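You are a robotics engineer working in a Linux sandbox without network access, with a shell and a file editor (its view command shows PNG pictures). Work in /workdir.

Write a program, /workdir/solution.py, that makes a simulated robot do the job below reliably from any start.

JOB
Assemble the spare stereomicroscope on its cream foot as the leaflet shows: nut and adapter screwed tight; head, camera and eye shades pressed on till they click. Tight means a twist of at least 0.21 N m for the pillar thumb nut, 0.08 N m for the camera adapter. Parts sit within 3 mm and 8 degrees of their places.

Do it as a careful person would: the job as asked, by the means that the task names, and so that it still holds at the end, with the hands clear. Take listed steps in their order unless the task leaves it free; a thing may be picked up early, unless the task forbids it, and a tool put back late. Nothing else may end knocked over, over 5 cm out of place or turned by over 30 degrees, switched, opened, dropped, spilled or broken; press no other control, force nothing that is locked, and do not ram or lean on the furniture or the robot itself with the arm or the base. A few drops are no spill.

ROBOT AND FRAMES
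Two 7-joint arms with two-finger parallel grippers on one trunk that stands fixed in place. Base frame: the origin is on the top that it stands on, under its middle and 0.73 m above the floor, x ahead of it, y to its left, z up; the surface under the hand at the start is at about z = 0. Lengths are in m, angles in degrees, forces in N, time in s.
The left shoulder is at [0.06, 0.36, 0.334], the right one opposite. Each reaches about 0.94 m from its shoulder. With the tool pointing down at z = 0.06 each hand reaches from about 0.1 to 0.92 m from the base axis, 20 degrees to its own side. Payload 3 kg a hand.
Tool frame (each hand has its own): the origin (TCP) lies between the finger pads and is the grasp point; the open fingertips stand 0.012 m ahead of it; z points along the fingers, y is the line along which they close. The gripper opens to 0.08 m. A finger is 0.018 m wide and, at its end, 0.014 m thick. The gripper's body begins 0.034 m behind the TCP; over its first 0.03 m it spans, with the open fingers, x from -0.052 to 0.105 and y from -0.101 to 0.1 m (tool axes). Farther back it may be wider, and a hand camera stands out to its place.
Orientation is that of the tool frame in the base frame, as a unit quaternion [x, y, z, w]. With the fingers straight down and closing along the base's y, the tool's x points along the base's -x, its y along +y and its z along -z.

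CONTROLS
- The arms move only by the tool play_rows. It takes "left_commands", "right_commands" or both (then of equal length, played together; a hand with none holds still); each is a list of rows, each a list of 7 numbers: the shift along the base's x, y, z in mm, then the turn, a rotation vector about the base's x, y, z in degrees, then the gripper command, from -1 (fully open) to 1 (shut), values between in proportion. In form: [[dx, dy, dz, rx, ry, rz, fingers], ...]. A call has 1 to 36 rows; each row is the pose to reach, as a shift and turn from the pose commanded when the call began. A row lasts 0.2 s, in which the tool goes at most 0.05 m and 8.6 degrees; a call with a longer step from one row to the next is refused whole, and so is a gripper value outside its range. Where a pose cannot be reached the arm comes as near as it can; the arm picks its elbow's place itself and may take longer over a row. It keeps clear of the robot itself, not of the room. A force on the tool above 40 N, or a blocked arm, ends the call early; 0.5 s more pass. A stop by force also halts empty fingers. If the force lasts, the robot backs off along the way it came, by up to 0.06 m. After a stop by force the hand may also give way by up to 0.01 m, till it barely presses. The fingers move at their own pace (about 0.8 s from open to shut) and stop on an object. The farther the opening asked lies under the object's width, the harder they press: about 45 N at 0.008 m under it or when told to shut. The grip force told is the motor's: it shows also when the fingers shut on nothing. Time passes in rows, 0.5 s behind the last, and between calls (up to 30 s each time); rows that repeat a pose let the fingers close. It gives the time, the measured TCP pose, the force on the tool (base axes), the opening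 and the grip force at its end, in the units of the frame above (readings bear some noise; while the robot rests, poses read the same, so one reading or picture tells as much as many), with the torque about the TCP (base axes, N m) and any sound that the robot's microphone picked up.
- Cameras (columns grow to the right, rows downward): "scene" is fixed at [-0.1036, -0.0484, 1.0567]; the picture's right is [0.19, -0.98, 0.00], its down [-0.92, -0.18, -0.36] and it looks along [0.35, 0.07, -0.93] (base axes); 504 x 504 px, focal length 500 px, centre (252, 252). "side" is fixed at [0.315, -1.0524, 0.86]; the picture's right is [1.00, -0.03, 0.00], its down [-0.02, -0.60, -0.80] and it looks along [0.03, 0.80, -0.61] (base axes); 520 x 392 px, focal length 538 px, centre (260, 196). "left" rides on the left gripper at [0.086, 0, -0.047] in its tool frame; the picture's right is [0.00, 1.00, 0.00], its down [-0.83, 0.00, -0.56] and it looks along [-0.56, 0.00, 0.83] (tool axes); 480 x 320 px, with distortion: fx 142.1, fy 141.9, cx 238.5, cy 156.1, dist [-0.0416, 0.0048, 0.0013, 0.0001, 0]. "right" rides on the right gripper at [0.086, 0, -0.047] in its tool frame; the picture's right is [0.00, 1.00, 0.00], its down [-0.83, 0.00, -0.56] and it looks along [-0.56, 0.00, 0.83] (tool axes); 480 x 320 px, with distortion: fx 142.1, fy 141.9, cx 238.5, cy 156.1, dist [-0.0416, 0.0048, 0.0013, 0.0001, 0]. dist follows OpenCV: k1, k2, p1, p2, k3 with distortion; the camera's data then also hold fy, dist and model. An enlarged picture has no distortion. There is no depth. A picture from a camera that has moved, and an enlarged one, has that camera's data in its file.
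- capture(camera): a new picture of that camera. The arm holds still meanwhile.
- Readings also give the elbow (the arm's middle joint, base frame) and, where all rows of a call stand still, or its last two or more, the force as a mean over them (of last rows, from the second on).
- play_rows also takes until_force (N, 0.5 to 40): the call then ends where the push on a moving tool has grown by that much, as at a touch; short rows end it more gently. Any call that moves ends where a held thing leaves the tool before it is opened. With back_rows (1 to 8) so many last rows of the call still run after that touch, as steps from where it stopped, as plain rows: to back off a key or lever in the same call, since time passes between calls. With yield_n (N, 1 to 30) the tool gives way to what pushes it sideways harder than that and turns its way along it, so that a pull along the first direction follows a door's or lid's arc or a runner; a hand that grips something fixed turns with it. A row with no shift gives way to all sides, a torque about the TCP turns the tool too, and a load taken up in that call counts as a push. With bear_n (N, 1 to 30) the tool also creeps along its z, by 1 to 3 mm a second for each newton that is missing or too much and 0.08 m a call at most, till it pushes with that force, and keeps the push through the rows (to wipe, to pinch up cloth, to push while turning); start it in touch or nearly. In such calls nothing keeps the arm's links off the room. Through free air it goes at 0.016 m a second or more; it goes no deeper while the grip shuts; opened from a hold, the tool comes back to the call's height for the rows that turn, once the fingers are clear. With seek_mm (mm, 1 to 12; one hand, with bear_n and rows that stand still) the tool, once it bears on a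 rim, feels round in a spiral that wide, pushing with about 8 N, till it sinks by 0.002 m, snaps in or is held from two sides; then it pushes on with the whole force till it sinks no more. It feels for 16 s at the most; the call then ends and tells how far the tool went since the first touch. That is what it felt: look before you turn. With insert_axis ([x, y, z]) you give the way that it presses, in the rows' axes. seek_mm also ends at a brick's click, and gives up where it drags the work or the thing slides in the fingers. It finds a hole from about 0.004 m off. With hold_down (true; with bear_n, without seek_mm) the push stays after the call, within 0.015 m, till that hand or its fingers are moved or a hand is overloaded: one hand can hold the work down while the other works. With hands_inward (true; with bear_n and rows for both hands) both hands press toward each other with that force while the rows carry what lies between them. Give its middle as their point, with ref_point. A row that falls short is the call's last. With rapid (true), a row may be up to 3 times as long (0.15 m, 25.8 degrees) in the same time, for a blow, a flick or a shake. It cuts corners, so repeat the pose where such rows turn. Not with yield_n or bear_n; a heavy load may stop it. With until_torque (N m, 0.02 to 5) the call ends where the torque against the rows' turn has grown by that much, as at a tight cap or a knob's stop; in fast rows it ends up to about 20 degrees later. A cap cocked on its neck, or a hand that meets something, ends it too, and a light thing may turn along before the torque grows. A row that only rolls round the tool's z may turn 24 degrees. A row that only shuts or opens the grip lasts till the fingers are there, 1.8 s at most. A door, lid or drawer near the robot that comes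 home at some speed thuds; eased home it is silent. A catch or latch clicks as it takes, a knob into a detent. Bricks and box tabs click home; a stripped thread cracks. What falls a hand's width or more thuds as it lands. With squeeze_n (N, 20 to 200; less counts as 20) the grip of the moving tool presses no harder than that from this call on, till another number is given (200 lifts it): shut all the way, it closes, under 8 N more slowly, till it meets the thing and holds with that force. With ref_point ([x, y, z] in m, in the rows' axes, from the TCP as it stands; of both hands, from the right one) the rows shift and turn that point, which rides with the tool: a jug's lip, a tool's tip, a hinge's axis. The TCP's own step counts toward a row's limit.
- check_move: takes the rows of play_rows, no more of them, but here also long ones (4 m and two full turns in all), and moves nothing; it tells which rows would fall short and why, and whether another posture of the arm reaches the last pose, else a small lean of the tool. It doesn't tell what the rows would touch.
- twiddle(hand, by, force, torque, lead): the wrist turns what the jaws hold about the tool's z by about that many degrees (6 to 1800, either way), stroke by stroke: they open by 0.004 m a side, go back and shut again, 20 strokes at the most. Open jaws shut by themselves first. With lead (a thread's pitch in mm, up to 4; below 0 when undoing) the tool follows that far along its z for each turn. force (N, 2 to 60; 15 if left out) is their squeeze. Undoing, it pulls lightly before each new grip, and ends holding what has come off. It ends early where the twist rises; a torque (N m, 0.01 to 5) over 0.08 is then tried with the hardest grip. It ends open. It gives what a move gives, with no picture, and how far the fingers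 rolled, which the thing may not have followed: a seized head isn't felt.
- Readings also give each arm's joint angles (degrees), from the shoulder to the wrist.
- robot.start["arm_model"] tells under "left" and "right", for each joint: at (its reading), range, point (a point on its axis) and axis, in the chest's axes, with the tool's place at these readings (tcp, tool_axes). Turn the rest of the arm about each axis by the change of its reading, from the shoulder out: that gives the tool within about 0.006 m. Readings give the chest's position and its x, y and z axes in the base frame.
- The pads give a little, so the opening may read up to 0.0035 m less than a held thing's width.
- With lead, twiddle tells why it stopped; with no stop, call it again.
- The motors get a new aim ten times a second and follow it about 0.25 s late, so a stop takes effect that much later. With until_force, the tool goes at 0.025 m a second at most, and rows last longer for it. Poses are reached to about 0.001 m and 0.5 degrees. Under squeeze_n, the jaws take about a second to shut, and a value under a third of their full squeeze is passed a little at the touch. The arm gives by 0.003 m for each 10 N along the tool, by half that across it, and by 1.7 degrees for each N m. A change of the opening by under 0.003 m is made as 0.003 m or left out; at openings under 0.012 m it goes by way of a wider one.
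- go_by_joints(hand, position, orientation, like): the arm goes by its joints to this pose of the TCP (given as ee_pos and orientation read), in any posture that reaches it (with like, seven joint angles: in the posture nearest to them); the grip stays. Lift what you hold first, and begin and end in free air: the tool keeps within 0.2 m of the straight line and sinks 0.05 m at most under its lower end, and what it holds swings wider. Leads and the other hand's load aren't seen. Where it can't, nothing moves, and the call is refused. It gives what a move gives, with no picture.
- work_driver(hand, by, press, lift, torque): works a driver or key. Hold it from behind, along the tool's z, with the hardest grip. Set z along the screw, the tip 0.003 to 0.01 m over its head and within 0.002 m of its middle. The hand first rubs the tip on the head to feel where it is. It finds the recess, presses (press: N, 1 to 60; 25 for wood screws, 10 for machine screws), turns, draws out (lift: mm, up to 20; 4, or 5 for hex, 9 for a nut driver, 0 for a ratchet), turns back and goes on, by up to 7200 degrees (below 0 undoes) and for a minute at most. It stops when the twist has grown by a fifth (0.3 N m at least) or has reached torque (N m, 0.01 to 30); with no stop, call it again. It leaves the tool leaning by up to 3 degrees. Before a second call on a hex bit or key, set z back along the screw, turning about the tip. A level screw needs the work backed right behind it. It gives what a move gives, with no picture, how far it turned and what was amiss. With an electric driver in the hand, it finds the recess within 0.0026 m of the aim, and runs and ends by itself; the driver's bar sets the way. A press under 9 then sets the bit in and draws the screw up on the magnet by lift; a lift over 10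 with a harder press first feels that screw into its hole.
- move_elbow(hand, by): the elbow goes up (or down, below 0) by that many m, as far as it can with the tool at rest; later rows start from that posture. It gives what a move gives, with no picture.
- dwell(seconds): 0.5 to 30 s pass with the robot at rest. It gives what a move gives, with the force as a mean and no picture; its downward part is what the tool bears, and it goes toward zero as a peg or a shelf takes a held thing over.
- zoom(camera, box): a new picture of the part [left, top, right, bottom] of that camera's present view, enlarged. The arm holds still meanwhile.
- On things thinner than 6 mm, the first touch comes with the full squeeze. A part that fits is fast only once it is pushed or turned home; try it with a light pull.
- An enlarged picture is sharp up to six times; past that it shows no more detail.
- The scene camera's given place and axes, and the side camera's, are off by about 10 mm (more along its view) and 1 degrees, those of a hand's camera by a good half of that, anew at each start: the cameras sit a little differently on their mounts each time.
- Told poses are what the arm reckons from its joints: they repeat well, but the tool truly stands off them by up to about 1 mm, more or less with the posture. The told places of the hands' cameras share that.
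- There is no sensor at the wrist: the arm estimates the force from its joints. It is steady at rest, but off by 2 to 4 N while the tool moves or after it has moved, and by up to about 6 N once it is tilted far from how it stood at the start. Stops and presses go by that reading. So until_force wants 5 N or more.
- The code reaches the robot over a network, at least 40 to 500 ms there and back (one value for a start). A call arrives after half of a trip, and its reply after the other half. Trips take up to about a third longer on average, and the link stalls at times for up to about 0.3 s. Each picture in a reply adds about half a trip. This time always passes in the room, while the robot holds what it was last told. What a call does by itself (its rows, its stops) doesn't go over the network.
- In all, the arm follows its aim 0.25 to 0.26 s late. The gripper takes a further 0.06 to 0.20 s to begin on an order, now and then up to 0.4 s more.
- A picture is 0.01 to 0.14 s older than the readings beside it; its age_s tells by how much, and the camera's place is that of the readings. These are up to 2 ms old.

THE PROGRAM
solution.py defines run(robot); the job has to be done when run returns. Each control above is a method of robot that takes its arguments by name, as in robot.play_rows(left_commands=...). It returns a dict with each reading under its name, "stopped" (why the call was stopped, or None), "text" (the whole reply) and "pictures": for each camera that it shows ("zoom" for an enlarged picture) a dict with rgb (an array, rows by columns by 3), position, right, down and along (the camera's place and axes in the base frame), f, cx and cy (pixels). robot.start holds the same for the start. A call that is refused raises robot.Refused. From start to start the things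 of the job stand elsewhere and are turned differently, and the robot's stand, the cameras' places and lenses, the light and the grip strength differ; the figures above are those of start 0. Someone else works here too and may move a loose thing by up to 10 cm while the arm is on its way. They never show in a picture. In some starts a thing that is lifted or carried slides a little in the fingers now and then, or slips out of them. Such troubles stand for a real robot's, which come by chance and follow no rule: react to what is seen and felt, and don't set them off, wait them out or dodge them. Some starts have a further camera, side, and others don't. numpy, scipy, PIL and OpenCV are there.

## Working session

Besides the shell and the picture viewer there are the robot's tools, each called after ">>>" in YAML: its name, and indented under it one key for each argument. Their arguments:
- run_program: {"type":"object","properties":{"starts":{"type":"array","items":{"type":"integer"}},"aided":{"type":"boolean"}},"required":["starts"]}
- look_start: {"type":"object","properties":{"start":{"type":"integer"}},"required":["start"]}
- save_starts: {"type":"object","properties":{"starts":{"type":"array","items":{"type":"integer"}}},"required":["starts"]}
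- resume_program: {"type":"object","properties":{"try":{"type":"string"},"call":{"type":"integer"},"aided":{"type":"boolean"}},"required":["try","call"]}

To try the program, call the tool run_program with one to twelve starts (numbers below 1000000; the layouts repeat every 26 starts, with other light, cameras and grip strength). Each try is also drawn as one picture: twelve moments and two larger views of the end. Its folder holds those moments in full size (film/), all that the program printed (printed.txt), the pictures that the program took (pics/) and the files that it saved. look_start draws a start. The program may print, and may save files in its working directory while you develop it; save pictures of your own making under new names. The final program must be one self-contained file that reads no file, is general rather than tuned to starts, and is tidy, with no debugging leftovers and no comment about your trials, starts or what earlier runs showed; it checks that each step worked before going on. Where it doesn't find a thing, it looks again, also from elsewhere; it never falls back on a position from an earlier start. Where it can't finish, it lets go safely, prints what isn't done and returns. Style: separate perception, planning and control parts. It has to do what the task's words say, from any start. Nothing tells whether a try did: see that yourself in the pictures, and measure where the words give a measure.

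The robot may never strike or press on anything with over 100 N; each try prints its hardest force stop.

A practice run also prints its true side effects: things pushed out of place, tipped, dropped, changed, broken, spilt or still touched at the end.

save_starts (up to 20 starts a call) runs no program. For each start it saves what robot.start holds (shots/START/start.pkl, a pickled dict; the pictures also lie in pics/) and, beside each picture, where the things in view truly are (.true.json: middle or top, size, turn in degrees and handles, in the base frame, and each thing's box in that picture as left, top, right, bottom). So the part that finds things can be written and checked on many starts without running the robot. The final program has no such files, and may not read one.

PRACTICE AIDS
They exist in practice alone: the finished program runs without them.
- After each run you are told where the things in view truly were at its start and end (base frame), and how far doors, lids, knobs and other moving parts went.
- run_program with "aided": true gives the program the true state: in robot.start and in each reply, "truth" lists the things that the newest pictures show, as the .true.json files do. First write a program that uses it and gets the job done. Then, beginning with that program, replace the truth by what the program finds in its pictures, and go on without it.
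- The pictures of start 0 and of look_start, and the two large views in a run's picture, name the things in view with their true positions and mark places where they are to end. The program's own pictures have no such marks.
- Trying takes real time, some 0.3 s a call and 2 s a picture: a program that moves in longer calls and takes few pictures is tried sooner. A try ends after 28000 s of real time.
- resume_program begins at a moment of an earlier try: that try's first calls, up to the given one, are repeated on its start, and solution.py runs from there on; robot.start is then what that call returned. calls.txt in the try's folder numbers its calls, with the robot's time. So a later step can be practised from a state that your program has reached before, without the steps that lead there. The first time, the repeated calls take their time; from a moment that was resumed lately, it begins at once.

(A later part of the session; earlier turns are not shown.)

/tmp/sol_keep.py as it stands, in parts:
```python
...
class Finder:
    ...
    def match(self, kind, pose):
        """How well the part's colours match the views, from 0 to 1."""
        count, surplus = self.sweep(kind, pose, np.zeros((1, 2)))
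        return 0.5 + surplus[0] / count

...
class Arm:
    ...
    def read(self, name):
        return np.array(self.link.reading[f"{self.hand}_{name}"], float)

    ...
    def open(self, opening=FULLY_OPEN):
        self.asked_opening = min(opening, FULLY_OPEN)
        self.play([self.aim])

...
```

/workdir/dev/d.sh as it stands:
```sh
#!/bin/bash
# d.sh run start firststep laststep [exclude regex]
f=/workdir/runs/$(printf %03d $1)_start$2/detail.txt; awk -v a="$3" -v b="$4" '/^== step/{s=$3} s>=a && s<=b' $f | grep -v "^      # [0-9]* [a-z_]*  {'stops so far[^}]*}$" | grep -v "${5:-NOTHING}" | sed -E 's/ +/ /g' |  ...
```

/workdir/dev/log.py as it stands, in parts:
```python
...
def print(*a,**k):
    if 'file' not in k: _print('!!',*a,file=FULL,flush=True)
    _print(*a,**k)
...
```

>>> run_program:
  starts: [56,27,29,31,32,34]

```text
start 56: the program ran to its end; ended at 1539 s after 681 calls; force stops 0; side effects: none; picture: runs/047_start56/film.png
truly, at the start (base frame, m): microscope foot middle [0.269, -0.023, 0.076], turned 97.0 degrees; stage disc middle [0.27, 0.142, 0.005], turned -82.0 degrees; stage clip middle [0.256, 0.215, 0.009], turned 165.0 degrees; stage clip middle [0.459, 0.098, 0.009], turned 35.0 degrees; stop collar middle [0.363, 0.211, 0.012], turned -17.0 degrees; focus arm middle [0.058, 0.146, 0.024], turned -131.0 degrees; blue focus wheel middle [0.431, -0.009, 0.01], turned 135.0 degrees; blue focus wheel middle [0.305, 0.348, 0.01], turned 147.0 degrees; yellow-banded light ring middle [0.405, -0.394, 0.018], turned -143.0 degrees; zoom objective middle [0.155, -0.168, 0.044], turned -35.0 degrees; ribbed zoom ring middle [0.193, -0.408, 0.01], turned -173.0 degrees; eyepiece middle [0.414, -0.288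, 0.025], turned -59.0 degrees; eyepiece middle [0.138, -0.253, 0.025], turned -62.0 degrees; pillar thumb nut middle [0.118, 0.033, 0.01], turned 168.0 degrees; binocular head middle [0.304, -0.26, 0.035], turned -101.0 degrees; camera adapter middle [0.42, -0.08, 0.015], turned -56.0 degrees
truly, at the end (base frame, m): microscope foot middle [0.267, -0.022, 0.076], turned 96.0 degrees; stage disc middle [0.294, -0.019, 0.021], turned -76.0 degrees; stage clip middle [0.282, 0.017, 0.029], turned -83.0 degrees; stage clip middle [0.29, -0.055, 0.029], turned 96.0 degrees; stop collar middle [0.21, -0.028, 0.078], turned -84.0 degrees; focus arm middle [0.258, -0.023, 0.114], turned 95.0 degrees; blue focus wheel middle [0.207, 0.004, 0.116], turned -175.0 degrees; blue focus wheel middle [0.213, -0.06, 0.116], turned -175.0 degrees; yellow-banded light ring middle [0.294, -0.02, 0.12], turned -14.0 degrees; zoom objective middle [0.294, -0.02, 0.138], turned -59.0 degrees; ribbed zoom ring middle [0.294, -0.02, 0.158], turned -1.0 degrees; eyepiece middle [0.324, 0.014, 0.236], turned 136.0 degrees; eyepiece middle [0.33, -0.046, 0.236], turned -173.0 degrees; pillar thumb nut middle [0.21, -0.028, 0.147], turned 120.0 degrees; binocular head middle [0.3, -0.019, 0.203], turned 96.0 degrees; camera adapter middle [0.281, -0.021, 0.229], turned -8.0 degrees
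camera adapter: the camera adapter stays 9 mm above its seat
The microscope is assembled.
calls 681 t 1539.0 cpu 100

start 27: the program ran to its end; ended at 1566 s after 667 calls; force stops 0; side effects: none; picture: runs/047_start27/film.png
truly, at the start (base frame, m): microscope foot middle [0.378, -0.018, 0.076], turned -89.0 degrees; stage disc middle [0.135, 0.245, 0.005], turned -140.0 degrees; stage clip middle [0.249, 0.254, 0.009], turned 64.0 degrees; stage clip middle [0.299, 0.114, 0.009], turned 109.0 degrees; stop collar middle [0.236, -0.037, 0.012], turned 179.0 degrees; focus arm middle [0.387, 0.225, 0.024], turned -90.0 degrees; blue focus wheel middle [0.508, 0.268, 0.01], turned -113.0 degrees; blue focus wheel middle [0.221, 0.183, 0.01], turned -138.0 degrees; yellow-banded light ring middle [0.177, -0.131, 0.018], turned -89.0 degrees; zoom objective middle [0.126, 0.029, 0.044], turned -41.0 degrees; ribbed zoom ring middle [0.173, -0.231, 0.01], turned 178.0 degrees; eyepiece middle [0.425, 0.147, 0.025], turned 179.0 degrees; eyepiece middle [0.211, 0.058, 0.025], turned 3.0 degrees; pillar thumb nut middle [0.305, 0.407, 0.01], turned 12.0 degrees; binocular head middle [0.341, -0.173, 0.035], turned -104.0 degrees; camera adapter middle [0.449, -0.269, 0.015], turned 171.0 degrees
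truly, at the end (base frame, m): microscope foot middle [0.378, -0.018, 0.076], turned -89.0 degrees; stage disc middle [0.35, -0.018, 0.021], turned 70.0 degrees; stage clip middle [0.359, 0.018, 0.029], turned -89.0 degrees; stage clip middle [0.359, -0.054, 0.029], turned 91.0 degrees; stop collar middle [0.435, -0.018, 0.078], turned -89.0 degrees; focus arm middle [0.387, -0.019, 0.114], turned -88.0 degrees; blue focus wheel middle [0.436, -0.049, 0.116], turned -178.0 degrees; blue focus wheel middle [0.434, 0.015, 0.116], turned -178.0 degrees; yellow-banded light ring middle [0.35, -0.02, 0.12], turned -135.0 degrees; zoom objective middle [0.35, -0.02, 0.138], turned -115.0 degrees; ribbed zoom ring middle [0.35, -0.02, 0.158], turned -152.0 degrees; eyepiece middle [0.316, -0.05, 0.236], turned -148.0 degrees; eyepiece middle [0.316, 0.01, 0.236], turned 95.0 degrees; pillar thumb nut middle [0.435, -0.017, 0.147], turned 161.0 degrees; binocular head middle [0.343, -0.02, 0.203], turned -90.0 degrees; camera adapter middle [0.363, -0.02, 0.229], turned -156.0 degrees
The microscope is assembled.
calls 667 t 1566.1 cpu 94

start 29: the program ran to its end; ended at 1985 s after 899 calls; force stops 0; side effects: none; picture: runs/047_start29/film.png
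truly, at the start (base frame, m): microscope foot middle [0.338, 0.072, 0.076], turned -96.0 degrees; stage disc middle [0.153, 0.177, 0.005], turned 172.0 degrees; stage clip middle [0.25, 0.277, 0.009], turned 164.0 degrees; stage clip middle [0.333, 0.486, 0.009], turned 72.0 degrees; stop collar middle [0.276, 0.356, 0.012], turned 174.0 degrees; focus arm middle [0.413, 0.225, 0.024], turned -88.0 degrees; blue focus wheel middle [0.168, 0.298, 0.01], turned -144.0 degrees; blue focus wheel middle [0.437, 0.342, 0.01], turned 140.0 degrees; yellow-banded light ring middle [0.183, 0.0, 0.018], turned -165.0 degrees; zoom objective middle [0.161, -0.235, 0.044], turned -169.0 degrees; ribbed zoom ring middle [0.524, -0.397, 0.01], turned -57.0 degrees; eyepiece middle [0.35, -0.234, 0.025], turned 89.0 degrees; eyepiece middle [0.269, -0.241, 0.025], turned 13.0 degrees; pillar thumb nut middle [0.348, 0.341, 0.01], turned 31.0 degrees; binocular head middle [0.249, -0.114, 0.035], turned 92.0 degrees; camera adapter middle [0.454, -0.14, 0.015], turned 37.0 degrees
truly, at the end (base frame, m): microscope foot middle [0.339, 0.072, 0.076], turned -95.0 degrees; stage disc middle [0.312, 0.074, 0.021], turned -98.0 degrees; stage clip middle [0.316, 0.038, 0.029], turned 85.0 degrees; stage clip middle [0.323, 0.11, 0.029], turned -95.0 degrees; stop collar middle [0.395, 0.066, 0.078], turned -95.0 degrees; focus arm middle [0.348, 0.07, 0.114], turned -94.0 degrees; blue focus wheel middle [0.398, 0.098, 0.116], turned 176.0 degrees; blue focus wheel middle [0.393, 0.034, 0.116], turned 176.0 degrees; yellow-banded light ring middle [0.311, 0.073, 0.12], turned -30.0 degrees; zoom objective middle [0.311, 0.074, 0.138], turned -142.0 degrees; ribbed zoom ring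 middle [0.312, 0.074, 0.158], turned -91.0 degrees; eyepiece middle [0.275, 0.047, 0.236], turned -41.0 degrees; eyepiece middle [0.281, 0.107, 0.236], turned 43.0 degrees; pillar thumb nut middle [0.396, 0.066, 0.147], turned -88.0 degrees; binocular head middle [0.305, 0.074, 0.203], turned -95.0 degrees; camera adapter middle [0.324, 0.073, 0.229], turned 0.0 degrees
stage disc: the stage disc is not where it was
stage disc: go_by_joints was refused: it found no way there; nothing moved
camera adapter: the left arm was held up: stopped in row 7 (left hand): the held thing left the tool; the commanded pose is now the measured one
The microscope is assembled.
calls 899 t 1985.2 cpu 140

start 31: the program ran to its end; ended at 1467 s after 686 calls; force stops 0; side effects: none; picture: runs/047_start31/film.png
truly, at the start (base frame, m): microscope foot middle [0.34, 0.04, 0.076], turned -90.0 degrees; stage disc middle [0.035, 0.121, 0.005], turned -164.0 degrees; stage clip middle [0.508, 0.313, 0.009], turned -120.0 degrees; stage clip middle [0.566, 0.289, 0.009], turned -103.0 degrees; stop collar middle [0.52, 0.208, 0.012], turned 42.0 degrees; focus arm middle [0.362, 0.271, 0.024], turned -80.0 degrees; blue focus wheel middle [0.006, 0.229, 0.01], turned -137.0 degrees; blue focus wheel middle [0.394, 0.171, 0.01], turned -160.0 degrees; yellow-banded light ring middle [0.166, -0.24, 0.018], turned 92.0 degrees; zoom objective middle [0.183, -0.064, 0.044], turned -129.0 degrees; ribbed zoom ring middle [0.349, -0.109, 0.01], turned 32.0 degrees; eyepiece middle [0.239, -0.315, 0.025], turned 133.0 degrees; eyepiece middle [0.336, 0.158, 0.025], turned -120.0 degrees; pillar thumb nut middle [0.249, 0.18, 0.01], turned -50.0 degrees; binocular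 head middle [0.442, -0.267, 0.035], turned -84.0 degrees; camera adapter middle [0.144, 0.068, 0.015], turned -110.0 degrees
truly, at the end (base frame, m): microscope foot middle [0.34, 0.04, 0.076], turned -90.0 degrees; stage disc middle [0.313, 0.04, 0.021], turned -58.0 degrees; stage clip middle [0.321, 0.004, 0.029], turned 90.0 degrees; stage clip middle [0.321, 0.076, 0.029], turned -91.0 degrees; stop collar middle [0.397, 0.04, 0.078], turned 91.0 degrees; focus arm middle [0.349, 0.039, 0.114], turned -89.0 degrees; blue focus wheel middle [0.397, 0.072, 0.116], turned 1.0 degrees; blue focus wheel middle [0.398, 0.008, 0.116], turned 1.0 degrees; yellow-banded light ring middle [0.313, 0.039, 0.12], turned -167.0 degrees; zoom objective middle [0.312, 0.039, 0.138], turned 125.0 degrees; ribbed zoom ring middle [0.312, 0.039, 0.158], turned -58.0 degrees; eyepiece middle [0.279, 0.01, 0.236], turned 45.0 degrees; eyepiece middle [0.279, 0.069, 0.236], turned -151.0 degrees; pillar thumb nut middle [0.397, 0.04, 0.147], turned -160.0 degrees; binocular head middle [0.306, 0.039, 0.203], turned -91.0 degrees; camera adapter middle [0.325, 0.039, 0.229], turned 165.0 degrees
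The microscope is assembled.
calls 686 t 1466.8 cpu 149

start 32: the program ran to its end; ended at 550 s after 427 calls; force stops 0; side effects: none; picture: runs/047_start32/film.png
truly, at the start (base frame, m): microscope foot middle [0.343, 0.055, 0.076], turned -96.0 degrees; stage disc middle [0.131, 0.139, 0.005], turned -67.0 degrees; stage clip middle [0.22, 0.148, 0.009], turned -84.0 degrees; stage clip middle [0.305, 0.184, 0.009], turned 146.0 degrees; stop collar middle [0.18, 0.015, 0.012], turned -139.0 degrees; focus arm middle [0.378, 0.328, 0.024], turned 107.0 degrees; blue focus wheel middle [0.052, 0.193, 0.01], turned 38.0 degrees; blue focus wheel middle [0.222, 0.383, 0.01], turned 38.0 degrees; yellow-banded light ring middle [0.164, -0.089, 0.018], turned 16.0 degrees; zoom objective middle [0.175, -0.256, 0.044], turned 10.0 degrees; ribbed zoom ring middle [0.504, -0.403, 0.01], turned 85.0 degrees; eyepiece middle [0.234, -0.167, 0.025], turned -35.0 degrees; eyepiece middle [0.406, -0.093, 0.025], turned 119.0 degrees; pillar thumb nut middle [0.429, 0.236, 0.01], turned 99.0 degrees; binocular head middle [0.332, -0.099, 0.035], turned -87.0 degrees; camera adapter middle [0.052, -0.108, 0.015], turned 44.0 degrees
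truly, at the end (base frame, m): microscope foot middle [0.4, 0.046, 0.076], turned -96.0 degrees; stage disc middle [0.373, 0.048, 0.021], turned 62.0 degrees; stage clip middle [0.384, 0.084, 0.029], turned -95.0 degrees; stage clip middle [0.377, 0.012, 0.029], turned 85.0 degrees; stop collar middle [0.456, 0.04, 0.078], turned 84.0 degrees; focus arm middle [0.409, 0.045, 0.114], turned -96.0 degrees; blue focus wheel middle [0.052, 0.193, 0.01], turned 38.0 degrees; blue focus wheel middle [0.222, 0.383, 0.01], turned 38.0 degrees; yellow-banded light ring middle [0.164, -0.089, 0.018], turned 16.0 degrees; zoom objective middle [0.175, -0.256, 0.044], turned 10.0 degrees; ribbed zoom ring middle [0.504, -0.403, 0.01], turned 85.0 degrees; eyepiece middle [0.234, -0.167, 0.025], turned -35.0 degrees; eyepiece middle [0.406, -0.093, 0.025], turned 119.0 degrees; pillar thumb nut middle [0.466, 0.034, 0.155], turned 44.0 degrees; binocular head middle [0.332, -0.099, 0.035], turned -87.0 degrees; camera adapter middle [0.052, -0.108, 0.015], turned 44.0 degrees
pillar thumb nut: the pillar thumb nut is not to be seen on its seat
pillar thumb nut: the pillar thumb nut is not where it was
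pillar thumb nut: no hand can bring the pillar thumb nut to its seat
pillar thumb nut: no hand can bring the pillar thumb nut to its seat
pillar thumb nut: no hand can bring the pillar thumb nut to its seat
pillar thumb nut: no hand can bring the pillar thumb nut to its seat
pillar thumb nut: no hand can bring the pillar thumb nut to its seat
pillar thumb nut: no hand can bring the pillar thumb nut to its seat
pillar thumb nut: no hand can bring the pillar thumb nut to its seat
pillar thumb nut: no hand can bring the pillar thumb nut to its seat
pillar thumb nut: no hand can bring the pillar thumb nut to its seat
pillar thumb nut: no hand can bring the pillar thumb nut to its seat
Stopped: the pillar thumb nut could not be fitted. Not fitted: pillar thumb nut, focus wheel, focus wheel, light ring, zoom objective, zoom ring, binocular head, camera adapter, camera, eyepiece, eyepiece, eye shade, eye shade.
calls 427 t 550.5 cpu 114

start 34: the program ran to its end; ended at 2098 s after 1070 calls; force stops 0; side effects: none; picture: runs/047_start34/film.png
truly, at the start (base frame, m): microscope foot middle [0.361, 0.01, 0.076], turned -90.0 degrees; stage disc middle [0.309, 0.42, 0.005], turned -173.0 degrees; stage clip middle [0.159, 0.083, 0.009], turned 131.0 degrees; stage clip middle [0.469, 0.345, 0.009], turned 10.0 degrees; stop collar middle [0.327, -0.127, 0.012], turned -127.0 degrees; focus arm middle [0.291, 0.292, 0.024], turned 129.0 degrees; blue focus wheel middle [0.471, 0.42, 0.01], turned 67.0 degrees; blue focus wheel middle [0.089, 0.128, 0.01], turned 117.0 degrees; yellow-banded light ring middle [0.257, 0.139, 0.018], turned 118.0 degrees; zoom objective middle [0.213, -0.033, 0.044], turned -3.0 degrees; ribbed zoom ring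 middle [0.194, -0.27, 0.01], turned -145.0 degrees; eyepiece middle [0.525, -0.271, 0.025], turned 127.0 degrees; eyepiece middle [0.44, 0.164, 0.025], turned 123.0 degrees; pillar thumb nut middle [0.341, 0.135, 0.01], turned 169.0 degrees; binocular head middle [0.22, -0.133, 0.035], turned -1.0 degrees; camera adapter middle [0.093, 0.003, 0.015], turned -167.0 degrees
truly, at the end (base frame, m): microscope foot middle [0.362, 0.01, 0.076], turned -91.0 degrees; stage disc middle [0.335, 0.01, 0.021], turned 22.0 degrees; stage clip middle [0.342, -0.026, 0.029], turned 90.0 degrees; stage clip middle [0.343, 0.047, 0.029], turned -90.0 degrees; stop collar middle [0.419, 0.009, 0.078], turned -90.0 degrees; focus arm middle [0.371, 0.009, 0.114], turned -90.0 degrees; blue focus wheel middle [0.419, -0.023, 0.116], turned 0.0 degrees; blue focus wheel middle [0.419, 0.042, 0.116], turned 0.0 degrees; yellow-banded light ring middle [0.335, 0.01, 0.12], turned -46.0 degrees; zoom objective middle [0.335, 0.01, 0.138], turned -90.0 degrees; ribbed zoom ring middle [0.335, 0.01, 0.158], turned 94.0 degrees; eyepiece middle [0.302, 0.04, 0.236], turned -58.0 degrees; eyepiece middle [0.302, -0.02, 0.236], turned 2.0 degrees; pillar thumb nut middle [0.419, 0.009, 0.147], turned 84.0 degrees; binocular head middle [0.328, 0.01, 0.203], turned -90.0 degrees; camera adapter middle [0.348, 0.01, 0.229], turned -179.0 degrees
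stage clip: the left arm was held up: stopped in row 6 (left hand): the held thing left the tool; the commanded pose is now the measured one
light ring: the right arm was held up: stopped in row 5 (right hand): the held thing left the tool; the commanded pose is now the measured one
binocular head: the left arm was held up: stopped in row 7 (left hand): the held thing left the tool; the commanded pose is now the measured one
camera: the left arm was held up: stopped in row 7 (left hand): the held thing left the tool; the commanded pose is now the measured one
camera: the right arm was held up: stopped in row 7 (right hand): the held thing left the tool; the commanded pose is now the measured one
The microscope is assembled.
calls 1070 t 2098.4 cpu 212
```

```bash
cd /workdir && W=210 dev/d.sh 047 32 0 5 | cut -c1-230 | head -120
```

```text
awk: fatal: cannot open file `/workdir/runs/039_start32/detail.txt' for reading: No such file or directory
```

View /workdir/runs/047_start32/film.png

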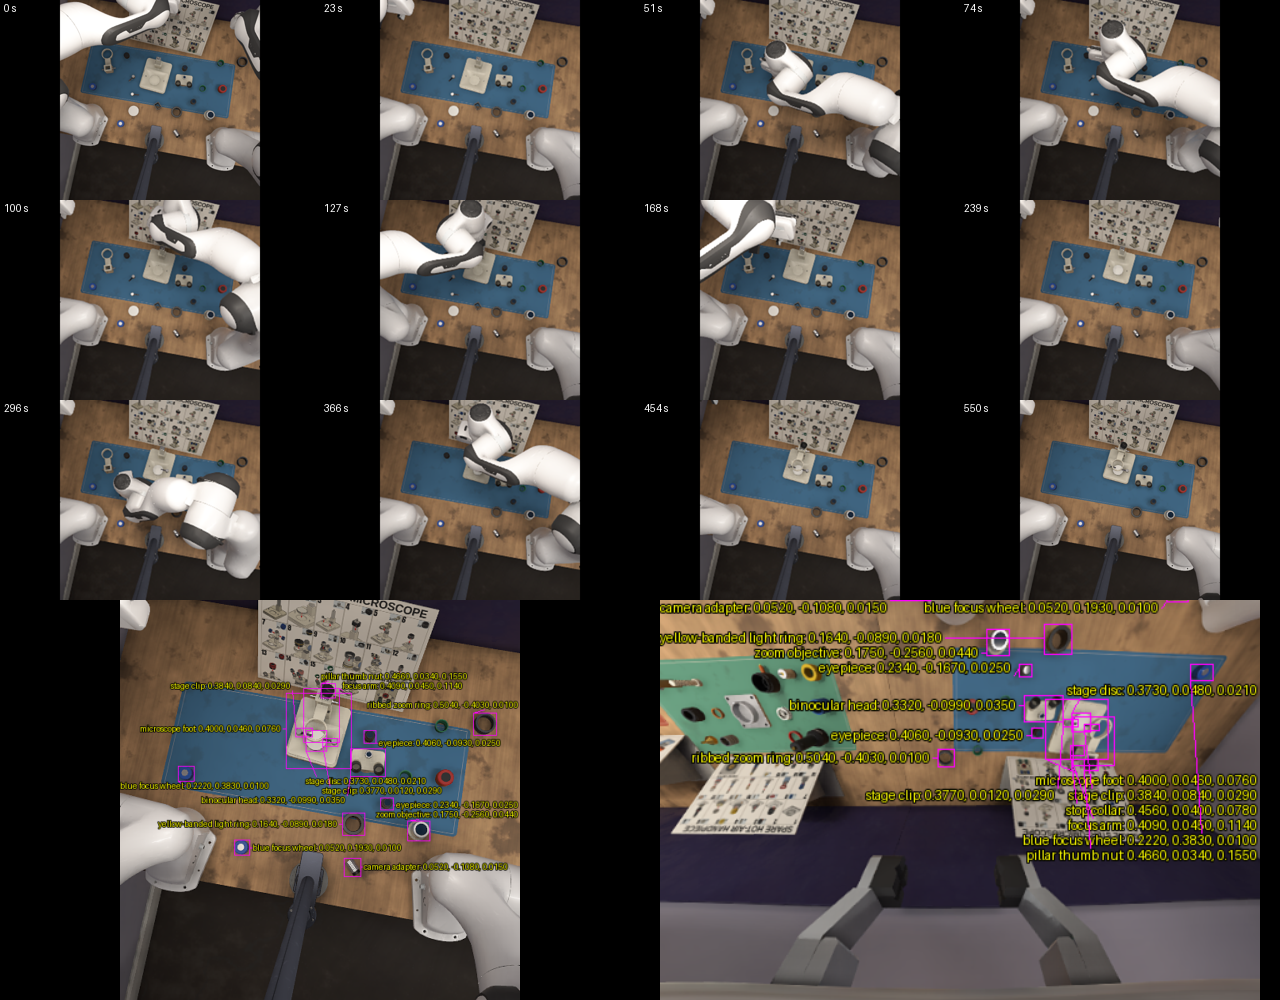

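```bash
cd /workdir && grep -v "^    v" runs/047_start32/detail.txt | head -30 | cut -c1-200; echo ...; awk '/== step 4/{f=1} f' runs/047_start32/detail.txt | cut -c1-200 | head -70
```

```text
  ROUTE right True [130.  19. -63. 128.  17.  47. 105.] [124.  16. -57. 128.  12.  47. 109.]
follow True [392.3  43.7   0.    0.   -0.  -95.9]
cal right False [-0.  -1.1  5.2  0.5  0.2  0.1] [392.3  43.7   0.    0.   -0.  -95.9]
  miss 5 0.5
  miss 6 1.3
cal right True [3.8 4.  9.1 0.5 0.1 0.3] [399.7  45.5   0.    0.   -0.  -95.9]
  miss 5 1.3
  miss 6 1.3
cal left True [-7.4 -3.2  5.8 -0.1  0.2  0.4] [399.7  46.8   0.    0.   -0.  -95.9]
loose 18 [('stage clip', 304, 183), ('stage disc', 130, 139), ('zoom ring', 502, -403), ('eye shade', 316, -209), ('stage clip', 219, 148), ('focus wheel', 51, 193), ('pillar thumb nut', 428, 235), ('
== step 0 stage disc call 173 t 181.7 foot [399.7  46.8 -95.9] head 0.0
  pick right [130. 139.   4.] up 1.00 grip [ 0.   0.  17.2  0.  15.   0. ] cost 1.4 0.3 0.3 [ 57.  16.  21. 134.  16.  34.  65.] [ 54.  20.   1. 130. -25.  37. -53.]
    feel 179 8 free [-0.5 -0.3  0.7 -0.1 -0.1  0.3] [-1.4  1.2 -0.6]
    closed 180 54.0 39.6
    feel 189 7 HALT [-0.5 -0.2  1.8  0.  -0.1  0.2] [ 0.4 -1.8  1.3]
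    feel 190 7 HALT [-0.5 -0.3  1.8  0.  -0.1  0.2] [ 0.8 -1.8  1.4]
  ON SEAT stage disc [ 0.9 -0.1 -0.3  0.1  0.1 -0. ]
== step 1 stage clip call 193 t 232.2 foot [399.9  45.7 -96.1] head 0.0
  pick left [304. 183.   9.] up 1.00 grip [   0.     0.    16.5   23.5   -0.  -178.5] cost 1.0 0.2 0.1 [ 41.  -5.  -5. 161.  -1.  39.   1.] [ 54.  16.  -3. 134. -14.  42. -33.]
    feel 205 8 free [-0.5  0.6  0.5  0.2  0.1 -0.1] [0.1 0.5 0.5]
    closed 206 15.5 39.7
    feel 215 7 HALT [-0.1  0.2  0.3  0.1 -0.1 -0.2] [0.  0.2 1.1]
    feel 216 7 HALT [-0.2 -0.   0.3  0.1 -0.1 -0.2] [-0.3  0.2  0.4]
  ON SEAT stage clip [-0.6  0.3 -0.9 -0.  -0.   0.3]
== step 2 stage clip call 219 t 274.6 foot [400.1  47.  -95.6] head 0.0
  pick right [219. 148.   9.] up 1.00 grip [   0.    0.   21.   -0.   -0. -165.] cost 2.0 0.0 0.9 [ 69.  19.   4. 128.  -2.  33. -37.] [ 55.  22.  -0. 125.   0.  33. -45.]
    feel 232 8 free [-0.4 -0.5  0.5 -0.1 -0.1  0.1] [1.2 0.5 3.3]
    closed 233 15.9 39.9
    feel 241 7 HALT [0.3 0.8 0.3 0.  0.1 0.1] [-0.2  1.6  1.8]
    feel 242 7 HALT [0.3 0.9 0.3 0.  0.1 0.1] [-0.1  1.3  2.2]
...
== step 4 focus arm call 265 t 347.9 foot [399.5  45.7 -96. ] head 0.0
  pick right [377. 328.  24.] up 1.00 grip [  0. -36.  33.  -0.  -0. -90.] cost 1.0 0.1 1.0 [65. 49.  1. 73. -1. 57. 49.] [  36.    5.   12.  126.   -1.   49. -125.]
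    v43 find_loose focus arm [ 1.1  0.4  0.  -0.   0.1 -0.2] 0.57 
    v43 bears_out focus arm [-0.  -0.   0.1 -0.   0.1  0. ] 0.57 col 0.56
    v44 find_loose focus arm [-0.2  0.1 -0.2 -0.   0.1 -0. ] 0.55 
    v44 bears_out focus arm [-0.1  0.   0.  -0.   0.1  0. ] 0.54 col 0.26
    feel 272 8 free [-0.3  0.5  0.2  0.1  0.  -0.1] [-0.1 -0.9  0.7]
    closed 273 30.0 40.1
    v45 find_load focus arm [-0.   0.1 -0.   0.  -0.2  0. ] 0.18 
    v45 find_load focus arm [ 1.4  0.5  3.5 -0.   0.9  0.1] 0.42 
    v45 find_assembly assembly [ 0.3  0.   0.  -0.  -0.  -0. ] 0.7 
    v45 find_assembly assembly [ 0.3 -0.   0.  -0.  -0.   0. ] 0.7 
    v45 find_fitted microscope foot [ 0.   0.   0.1 -0.  -0.   0. ] 0.71 
    v46 find_load focus arm [ 0.1  0.2 -0.   0.   0.1 -0. ] 0.22 
    v46 find_load focus arm [ 1.3 -0.1 -7.2  0.1 -0.3  0.2] 0.28 
    v46 find_fitted microscope foot [-0.   0.   0.1 -0.1 -0.  -0.1] 0.75 
    feel 282 7 HALT [ 0.7  2.4 52.1  0.6 -0.1 -0.3] [ 2.3 -0.9 -0.8]
    feel 283 7 HALT [-0.4  2.6 40.2  0.3  0.1  0. ] [ 5.   0.7 -1.5]
    feel 284 7 HALT [-0.1  2.8 30.8  0.6  0.4 -0.3] [ 2.5  2.1 -2. ]
    feel 285 7 HALT [-0.4  2.8 29.4  0.6  0.4 -0.3] [ 1.1  1.1 -2. ]
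      # 286 play_rows stopped in row 2 (right hand): it sank and bears again, or is held from two sides; the commanded pose is now the measured one {'the right tool went since the first touch': [0.000
    seek 286 [-0.3  2.6 22.   0.1  0.5 -0.3] [ 2.3 -0.3  0.1]
    feel 287 7 HALT [-0.3  2.6 21.9  0.1  0.5 -0.3] [ 2.5 -1.  -0.6]
    feel 288 7 HALT [-0.3  2.6 21.8  0.1  0.5 -0.3] [ 1.6 -1.3 -0.4]
      # 289 play_rows stopped in row 2 (right hand): it sank and bears again, or is held from two sides; the commanded pose is now the measured one {'the right tool went since the first touch': [0.000
    seek 289 [-0.   2.9  4.1 -0.3 -0.  -0.4] [-1.5 -0.2 -2. ]
    feel 290 7 HALT [-0.   2.9  4.1 -0.3 -0.  -0.4] [-0.9  0.  -1.9]
    feel 291 7 HALT [-0.   3.   4.2 -0.2 -0.  -0.4] [-0.9 -0.5 -1.5]
    v47 find_fitted microscope foot [-0.   0.1 -0.1 -0.   0.  -0.1] 0.69 
    v47 find_on_seat focus arm [-0.2  0.1  0.   0.7 -0.2  0.4] 0.61 
    v47 bears_out focus arm [ 0.   0.1  0.   0.  -0.   0.1] 0.6 col 0.83
  ON SEAT focus arm [-0.2  0.1  0.   0.7 -0.2  0.4]
== step 5 pillar thumb nut call 294 t 399.3 foot [399.7  45.5 -96.1] head 0.0
  pick right [428. 235.   9.] up 1.00 grip [ 0.   0.  16.5  0.   0.   0. ] cost 0.3 0.1 0.2 [60. 41. -3. 90.  2. 48. 57.] [ 52.  10.  -7. 122.   2.  48.  95.]
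    v48 find_loose pillar thumb nut [ 1.6  0.6 -0.   0.   0.   0. ] 0.47 
    v48 bears_out pillar thumb nut [ 0.  -0.  -0.1  0.   0.   0. ] 0.45 col 0.97
    v49 find_loose pillar thumb nut [ 0.2 -0.1 -0.9 -0.   0.1  0. ] 0.55 
    v49 bears_out pillar thumb nut [ 0.1 -0.  -0.1 -0.1  0.   0. ] 0.6 col 0.98
    feel 300 8 free [-0.   0.9 -0.7  0.1  0.2  0.2] [-1.6 -0.3  1.3]
    closed 301 31.1 40.1
    v50 find_load pillar thumb nut [-0.2  0.3 -0.2 -0.  -0.  -0. ] 0.16 
    v50 find_load pillar thumb nut [ 7.6  0.3 11.5 -0.   6.9  0. ] 0.29 
    v50 find_assembly assembly [-0.6  0.1 -0.  -0.  -0.   0.1] 0.55 
    v50 find_assembly assembly [-0.6  0.1 -0.1 -0.  -0.   0.2] 0.56 
    v50 find_fitted focus arm [-0.2  0.1 -0.1  0.1  0.   0.3] 0.47 
    v51 find_load pillar thumb nut [-0.   0.1  0.  -0.  -0.   0. ] 0.18 
    v51 find_load pillar thumb nut [-0.2  0.5  3.3  0.1  0.9  0. ] 0.23 
    v51 find_fitted focus arm [ 0.2  0.1  0.1  0.   0.  -0.1] 0.42 
    feel 310 7 HALT [ 0.1  0.6 -1.5 -0.2  0.  -0. ] [ 0.3 -1.1  0.8]
    feel 311 7 HALT [-0.2  0.4 -1.5  0.6  0.2  0.4] [ 0.4 -1.8  1.3]
    v52 find_fitted focus arm [ 0.1  0.1 -0.1  0.   0.1 -0. ] 0.45 
    v52 find_on_seat pillar thumb nut [-0.5  0.4  0.1 -0.2 -0.5 -0. ] 0.24 
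    v52 bears_out pillar thumb nut [ 0.  0. -0. -0. -0.  0.] 0.25 col 0.95
  ON SEAT pillar thumb nut [-2.   1.9 10.1 -0.2 -0.5 -0. ]
  screw left 0.1 [ 52.   1. -14. 133.   1.  46. -43.]
  ROUTE left True [ 40.   1.  -2. 133.   0.  46. -43.] [ 52.   1. -14. 133.   1.  46. -43.]
    v53 find_fitted focus arm [-1.1 -0.4 -0.2  0.1 -0.   0.3] 0.43 
    v53 find_on_seat pillar thumb nut [ 0.  -0.   0.3  0.1 -0.   0. ] 0.13 
    v53 bears_out pillar thumb nut [-0. -0.  0. -0. -0. -0.] 0.14 col 0.72
!! pillar thumb nut: the pillar thumb nut is not to be seen on its seat
follow False [399.8  46.    0.    0.    0.  -96. ]
loose 13 [('camera adapter', 50, -108)] missing [] top [-0.05 -0.61  0.73  0.64] easel [array([514.3,  33.3,  -4. ])]
  pick right [ 218. -553.   10.] up 1.00 grip [ 0.   0.  16.5  0.  51.   0. ] cost 9.1 3.1 0.4 [-24.   3.  17. 168. -61.  56.  -9.] [ 38.   7.  -1. 132.  79.  44.  55.]
    v58 find_loose pillar thumb nut [14.6  7.3 -0.  -0.   0.  -0. ] 0.09 
    v58 bears_out pillar thumb nut [ 0.  0. -0. -0.  0. -0.] 0.09 col 0.29
!! pillar thumb nut: the pillar thumb nut is not where it was
follow False [399.8  46.    0.    0.    0.  -96. ]
  EXAM pillar thumb nut [63] NONE [ 0.66 -0.43]
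loose 13 [('camera adapter', 50, -108)] missing [] top [-0.05 -0.61  0.73  0.64] easel [array([514.3,  33.3,  -4. ])]
!! pillar thumb nut: no hand can bring the pillar thumb nut to its seat
```

```bash
cd /workdir && export OMP_NUM_THREADS=1 OPENBLAS_NUM_THREADS=1 && cat dev/pic.py && python3 dev/pic.py 47 32 45,46,50,51,52,53 3
```

```text
# pic.py run start id[,id..] [cols] [scale] [raw]
exec(open('/workdir/dev/show.py').read().split("if __name__")[0])
L=pickle.load(open(f'runs/{int(sys.argv[1]):03d}_start{sys.argv[2]}/log.pkl','rb')); ims=[]
for i in sys.argv[3].split(','):
    e=dict(L[int(i)]); e['rgb']=cv2.imdecode(e['jpg'],1); e.pop('known')
    if len(sys.argv)>6: e['items']={}
    im=overlay(e,float(sys.argv[5]) if len(sys.argv)>5 else 1); ims.append(im)
montage(ims,int(sys.argv[4]) if len(sys.argv)>4 else 3,'m.png')
```

View /workdir/m.png

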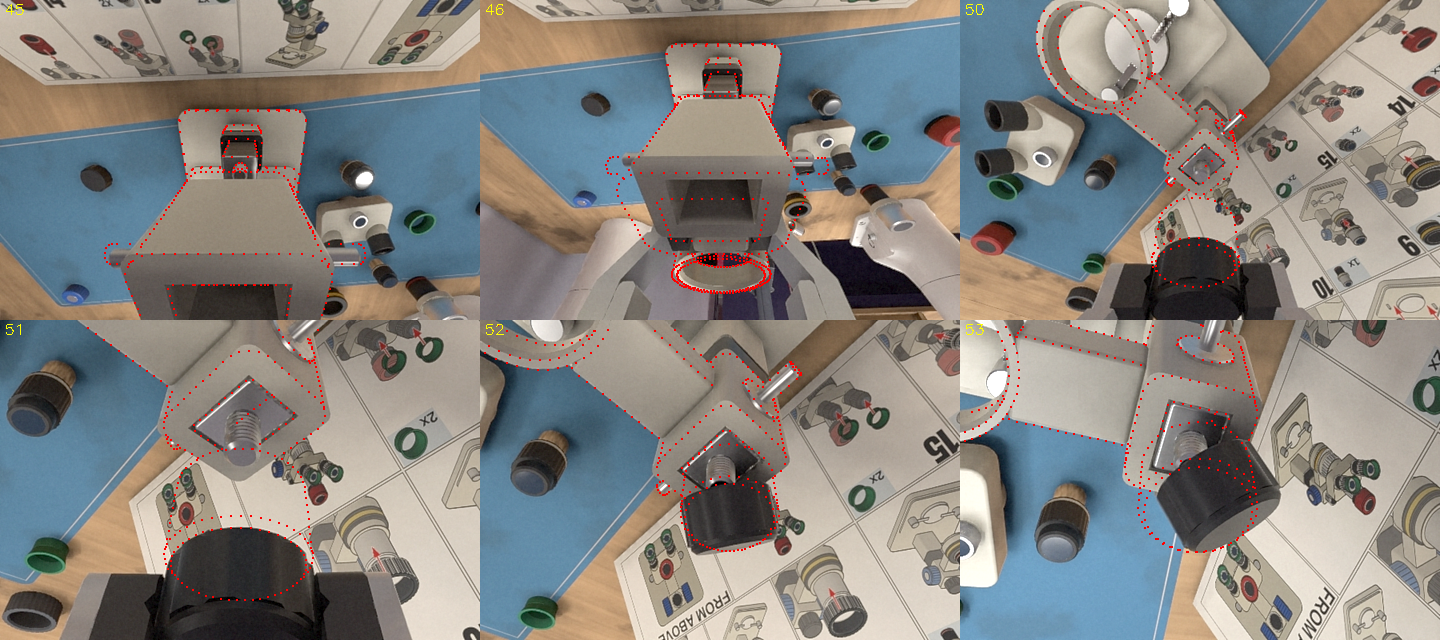

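```bash
cd /workdir && export OMP_NUM_THREADS=1 OPENBLAS_NUM_THREADS=1 && cat > dev/t_load.py <<'E'
import glob,re,sys,numpy as np,collections
S=collections.defaultdict(list)
for f in sorted(glob.glob('runs/04[1257]_*/detail.txt')+glob.glob('runs/0[5-9]*/detail.txt')+glob.glob('runs/04[89]*/detail.txt')):
    L=open(f).read().split('\n'); hand=None; out=[]
    for i,l in enumerate(L):
        if l.startswith('  pick'): hand=l.split()[1]
        m=re.match(r'\s+v(\d+) find_load (.*?) \[(.*)\] (\S+)',l); m2=i+1<len(L) and re.match(r'\s+v(\d+) find_load (.*?) \[(.*)\] (\S+)',L[i+1])
        if m and m2 and m[1]==m2[1]:
            a,b=float(m[4]),float(m2[4]); S[m[2]].append(a)
            if b>a+.05:
                nxt=next((x for x in L[i:] if 'feel' in x or 'set down' in x or '!!' in x),'')
                last=[x for x in L[i:i+30] if 'feel' in x]
                v=np.array(m2[3].split(),float)
                out.append(f"{hand[0]} v{m[1]} {m[2][:9]} {v[0]:.1f},{v[2]:.1f},{v[4]:.0f}° {a:.2f}>{b:.2f}")
    print(f[5:-11],' | '.join(out))
for k,v in S.items(): print(k,len(v),np.percentile(v,[0,5,25,50,75]).round(2))
E
python3 dev/t_load.py | cut -c1-700
```

```text
041_start1 r v22 stage dis 2.8,-0.9,-1° 0.34>0.57 | r v27 stage cli 2.4,-0.3,-0° 0.20>0.42 | r v28 stage cli -2.2,1.5,1° 0.33>0.62 | r v32 stage cli -2.3,0.6,2° 0.56>0.69 | l v47 stop coll 0.8,-0.5,1° 0.45>0.53 | r v69 focus whe 0.8,-1.2,-0° 0.61>0.72
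041_start3 r v22 stage dis -1.0,0.4,0° 0.70>0.78 | l v83 binocular -1.2,-0.1,-1° 0.35>0.56 | l v88 camera ad 0.4,-0.3,1° 0.36>0.50
041_start5 l v74 zoom obje -1.2,1.0,0° 0.55>0.62 | r v90 camera ad -1.1,1.5,-4° 0.57>0.63 | r v91 camera ad 1.9,-2.3,5° 0.44>0.56 | r v121 eye shade 1.7,-1.5,-1° 0.51>0.58
041_start6 r v22 stage dis -0.5,2.4,-0° 0.40>0.78 | l v47 pillar th -0.5,0.4,1° 0.40>0.47 | r v56 focus whe 0.5,-0.3,1° 0.65>0.72 | l v83 binocular -0.2,-0.4,-1° 0.51>0.63 | r v97 camera ad 0.5,0.2,-0° 0.63>0.69
042_start10 
042_start11 r v27 stage cli -0.8,0.4,3° 0.37>0.46 | r v35 stage cli -1.4,1.0,0° 0.48>0.54 | l v45 stop coll -0.3,1.4,0° 0.59>0.67 | l v92 camera ad 0.7,1.1,8° 0.76>0.84
042_start12 l v34 stage dis -1.1,0.1,-0° 0.54>0.64 | r v54 focus arm 3.5,-3.4,-1° 0.36>0.47 | r v55 focus arm -2.7,3.2,1° 0.31>0.56 | r v77 light rin 1.3,-2.2,-1° 0.45>0.51 | r v78 light rin -1.1,1.7,2° 0.38>0.45 | l v82 zoom obje -0.0,-1.1,0° 0.74>0.81 | l v83 zoom obje -1.7,1.7,0° 0.56>0.66 | l v87 zoom ring -0.6,0.0,-0° 0.57>0.63 | r v97 camera ad 0.8,-0.2,1° 0.45>0.64
042_start7 l v25 stage dis -0.4,1.1,-1° 0.69>0.75 | l v39 stage cli -1.2,0.5,-8° 0.50>0.60 | l v57 focus arm 0.2,3.8,6° 0.14>0.43 | l v63 pillar th -0.4,0.4,0° 0.55>0.61 | l v76 focus whe 0.2,-0.1,1° 0.69>0.75 | l v80 light rin 0.8,4.4,-1° 0.27>0.51 | l v81 light rin -1.2,1.7,2° 0.40>0.51
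042_start8 l v28 stage cli -0.8,0.4,1° 0.56>0.64 | r v42 focus arm 2.9,-2.3,0° 0.29>0.39 | r v43 focus arm -2.8,2.5,-0° 0.50>0.61 | r v92 camera ad 2.7,-0.2,-2° 0.35>0.68 | r v93 camera ad -1.1,-0.6,1° 0.25>0.53 | l v118 eye shade -0.4,0.7,-2° 0.60>0.66
042_start9 
045_start26 r v48 pillar th -1.4,1.3,0° 0.35>0.56 | l v61 focus whe 0.2,-0.1,1° 0.71>0.77 | l v75 zoom ring 0.4,5.2,-0° 0.12>0.56 | l v84 camera ad -0.1,1.6,7° 0.69>0.82 | r v111 eye shade 0.2,-0.5,-1° 0.47>0.58
045_start28 l v32 stage cli -1.7,2.1,1° 0.58>0.69 | l v42 stop coll -0.6,0.7,-8° 0.70>0.80 | l v47 focus arm 0.2,-2.6,1° 0.34>0.46 | l v48 focus arm -1.4,2.6,-2° 0.35>0.57 | r v89 camera ad -1.2,-0.1,1° 0.46>0.53
045_start30 r v27 stage cli -2.6,7.6,-0° 0.26>0.59 | r v56 pillar th 0.6,-0.5,2° 0.45>0.58 | l v64 focus whe -0.8,1.3,1° 0.66>0.75 | r v70 focus whe 0.2,-0.2,1° 0.70>0.76 | r v74 light rin 1.1,3.8,-2° 0.26>0.51 | r v75 light rin -1.0,1.6,1° 0.40>0.46 | l v89 binocular 0.4,6.2,-1° 0.18>0.54 | l v96 camera ad 1.1,1.4,-2° 0.20>0.64 | l v109 eyepiece -1.3,1.2,0° 0.65>0.72
045_start33 l v36 stage cli -5.2,2.8,-19° 0.56>0.63 | l v39 stage cli -0.7,0.8,-0° 0.66>0.72 | l v57 focus arm 2.4,3.1,4° 0.25>0.36 | l v58 focus arm -1.8,-3.2,-4° 0.24>0.56 | l v81 light rin -0.9,1.7,2° 0.35>0.45
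045_start35 l v28 stage cli -0.2,1.7,-11° 0.28>0.38 | r v37 stage cli -3.6,3.3,-12° 0.49>0.66 | l v50 focus arm 1.5,-2.6,-1° 0.25>0.34 | l v51 focus arm -1.3,2.6,1° 0.30>0.52 | r v68 focus whe 0.8,-1.0,0° 0.65>0.74 | r v83 zoom ring -0.5,0.1,2° 0.46>0.53 | l v88 binocular -1.4,-0.1,-1° 0.43>0.61 | l v92 camera ad 2.5,-1.5,-0° 0.66>0.72 | l v93 camera ad -2.0,0.9,-0° 0.58>0.67
045_start36 r v42 focus arm 2.8,-2.3,-0° 0.29>0.42 | r v43 focus arm -2.6,2.4,0° 0.51>0.57 | l v47 pillar th -1.1,-1.0,0° 0.17>0.43 | l v92 camera 0.4,-0.3,-2° 0.81>0.88 | l v97 eyepiece -0.9,1.3,3° 0.49>0.55
047_start27 r v22 stage dis -1.1,1.0,-1° 0.65>0.71 | l v71 zoom obje -1.5,1.4,0° 0.63>0.71 | r v84 camera ad 2.0,0.3,6° 0.59>0.65
047_start29 r v35 stage cli -3.9,8.3,-6° 0.28>0.66 | l v40 stage cli -0.1,2.7,-3° 0.26>0.60 | r v56 pillar th 0.9,-0.7,0° 0.42>0.57 | l v71 focus whe -2.1,0.2,1° 0.62>0.73 | r v104 camera ad 0.5,-0.8,-0° 0.45>0.52 | r v107 camera ad 1.8,0.4,5° 0.70>0.79
047_start31 r v48 pillar th -0.7,0.7,1° 0.44>0.52 | l v86 binocular 0.4,-1.4,-2° 0.47>0.58 | l v87 binocular -0.6,1.9,2° 0.34>0.53 | r v90 camera ad 1.5,0.7,6° 0.65>0.75 | l v117 eye shade 2.5,-1.7,0° 0.48>0.54
047_start32 r v40 stop coll 1.2,4.7,-0° 0.22>0.59 | r v45 focus arm 1.4,3.5,1° 0.18>0.42 | r v46 focus arm 1.3,-7.2,-0° 0.22>0.28 | r v50 pillar th 7.6,11.5,7° 0.16>0.29 | r v51 pillar th -0.2,3.3,1° 0.18>0.23
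047_start34 l v22 stage dis -0.6,-0.7,-0° 0.50>0.59 | r v51 focus arm 2.0,-0.7,1° 0.28>0.36 | r v52 focus arm -1.8,0.5,-1° 0.49>0.59 | l v64 focus whe -1.0,-0.1,-1° 0.72>0.78 | l v70 focus whe 0.9,-0.5,0° 0.59>0.65 | r v116 camera ad 1.2,0.2,-3° 0.53>0.63 | r v117 camera ad -0.8,-1.1,-2° 0.43>0.64
047_start56 l v32 stage cli -1.1,1.3,-1° 0.64>0.71 | r v48 pillar th -0.0,-0.2,2° 0.36>0.42 | r v75 zoom ring 0.5,0.1,3° 0.42>0.55 | l v80 binocular 1.4,-0.3,-2° 0.42>0.60 | l v87 camera ad 7.4,-1.5,1° 0.52>0.65 | l v89 camera ad -4.7,2.0,-1° 0.22>0.78 | l v90 camera ad -0.7,-0.3,2° 0.61>0.67
stage disc 42 [0.34 0.5  0.67 0.74 0.79]
stage clip 85 [0.2  0.28 0.52 0.6  0.65]
stop collar 44 [0.22 0.49 0.58 0.6  0.66]
focus arm 40 [0.14 0.22 0.31 0.44 0.52]
pillar thumb nut 40 [0.16 0.18 0.37 0.44 0.51]
focus wheel 80 [0.51 0.58 0.62 0.68 0.71]
light ring 38 [0.26 0.34 0.41 0.44 0.47]
zoom objective 38 [0.55 0.56 0.63 0.7  0.75]
zoom ring 38 [0.12 0.42 0.5  0.56 0.61]
binocular head 41 [0.18 0.35 0.5  0.54 0.56]
camera adapter 44 [0.2  0.26 0.48 0.6  0.67]
camera 37 [0.55 0.61 0.66 0.74 0.88]
eyepiece 70 [0.47 0.52 0.62 0.68 0.75]
eye shade 69 [0.29 0.35 0.44 0.5  0.56]
```

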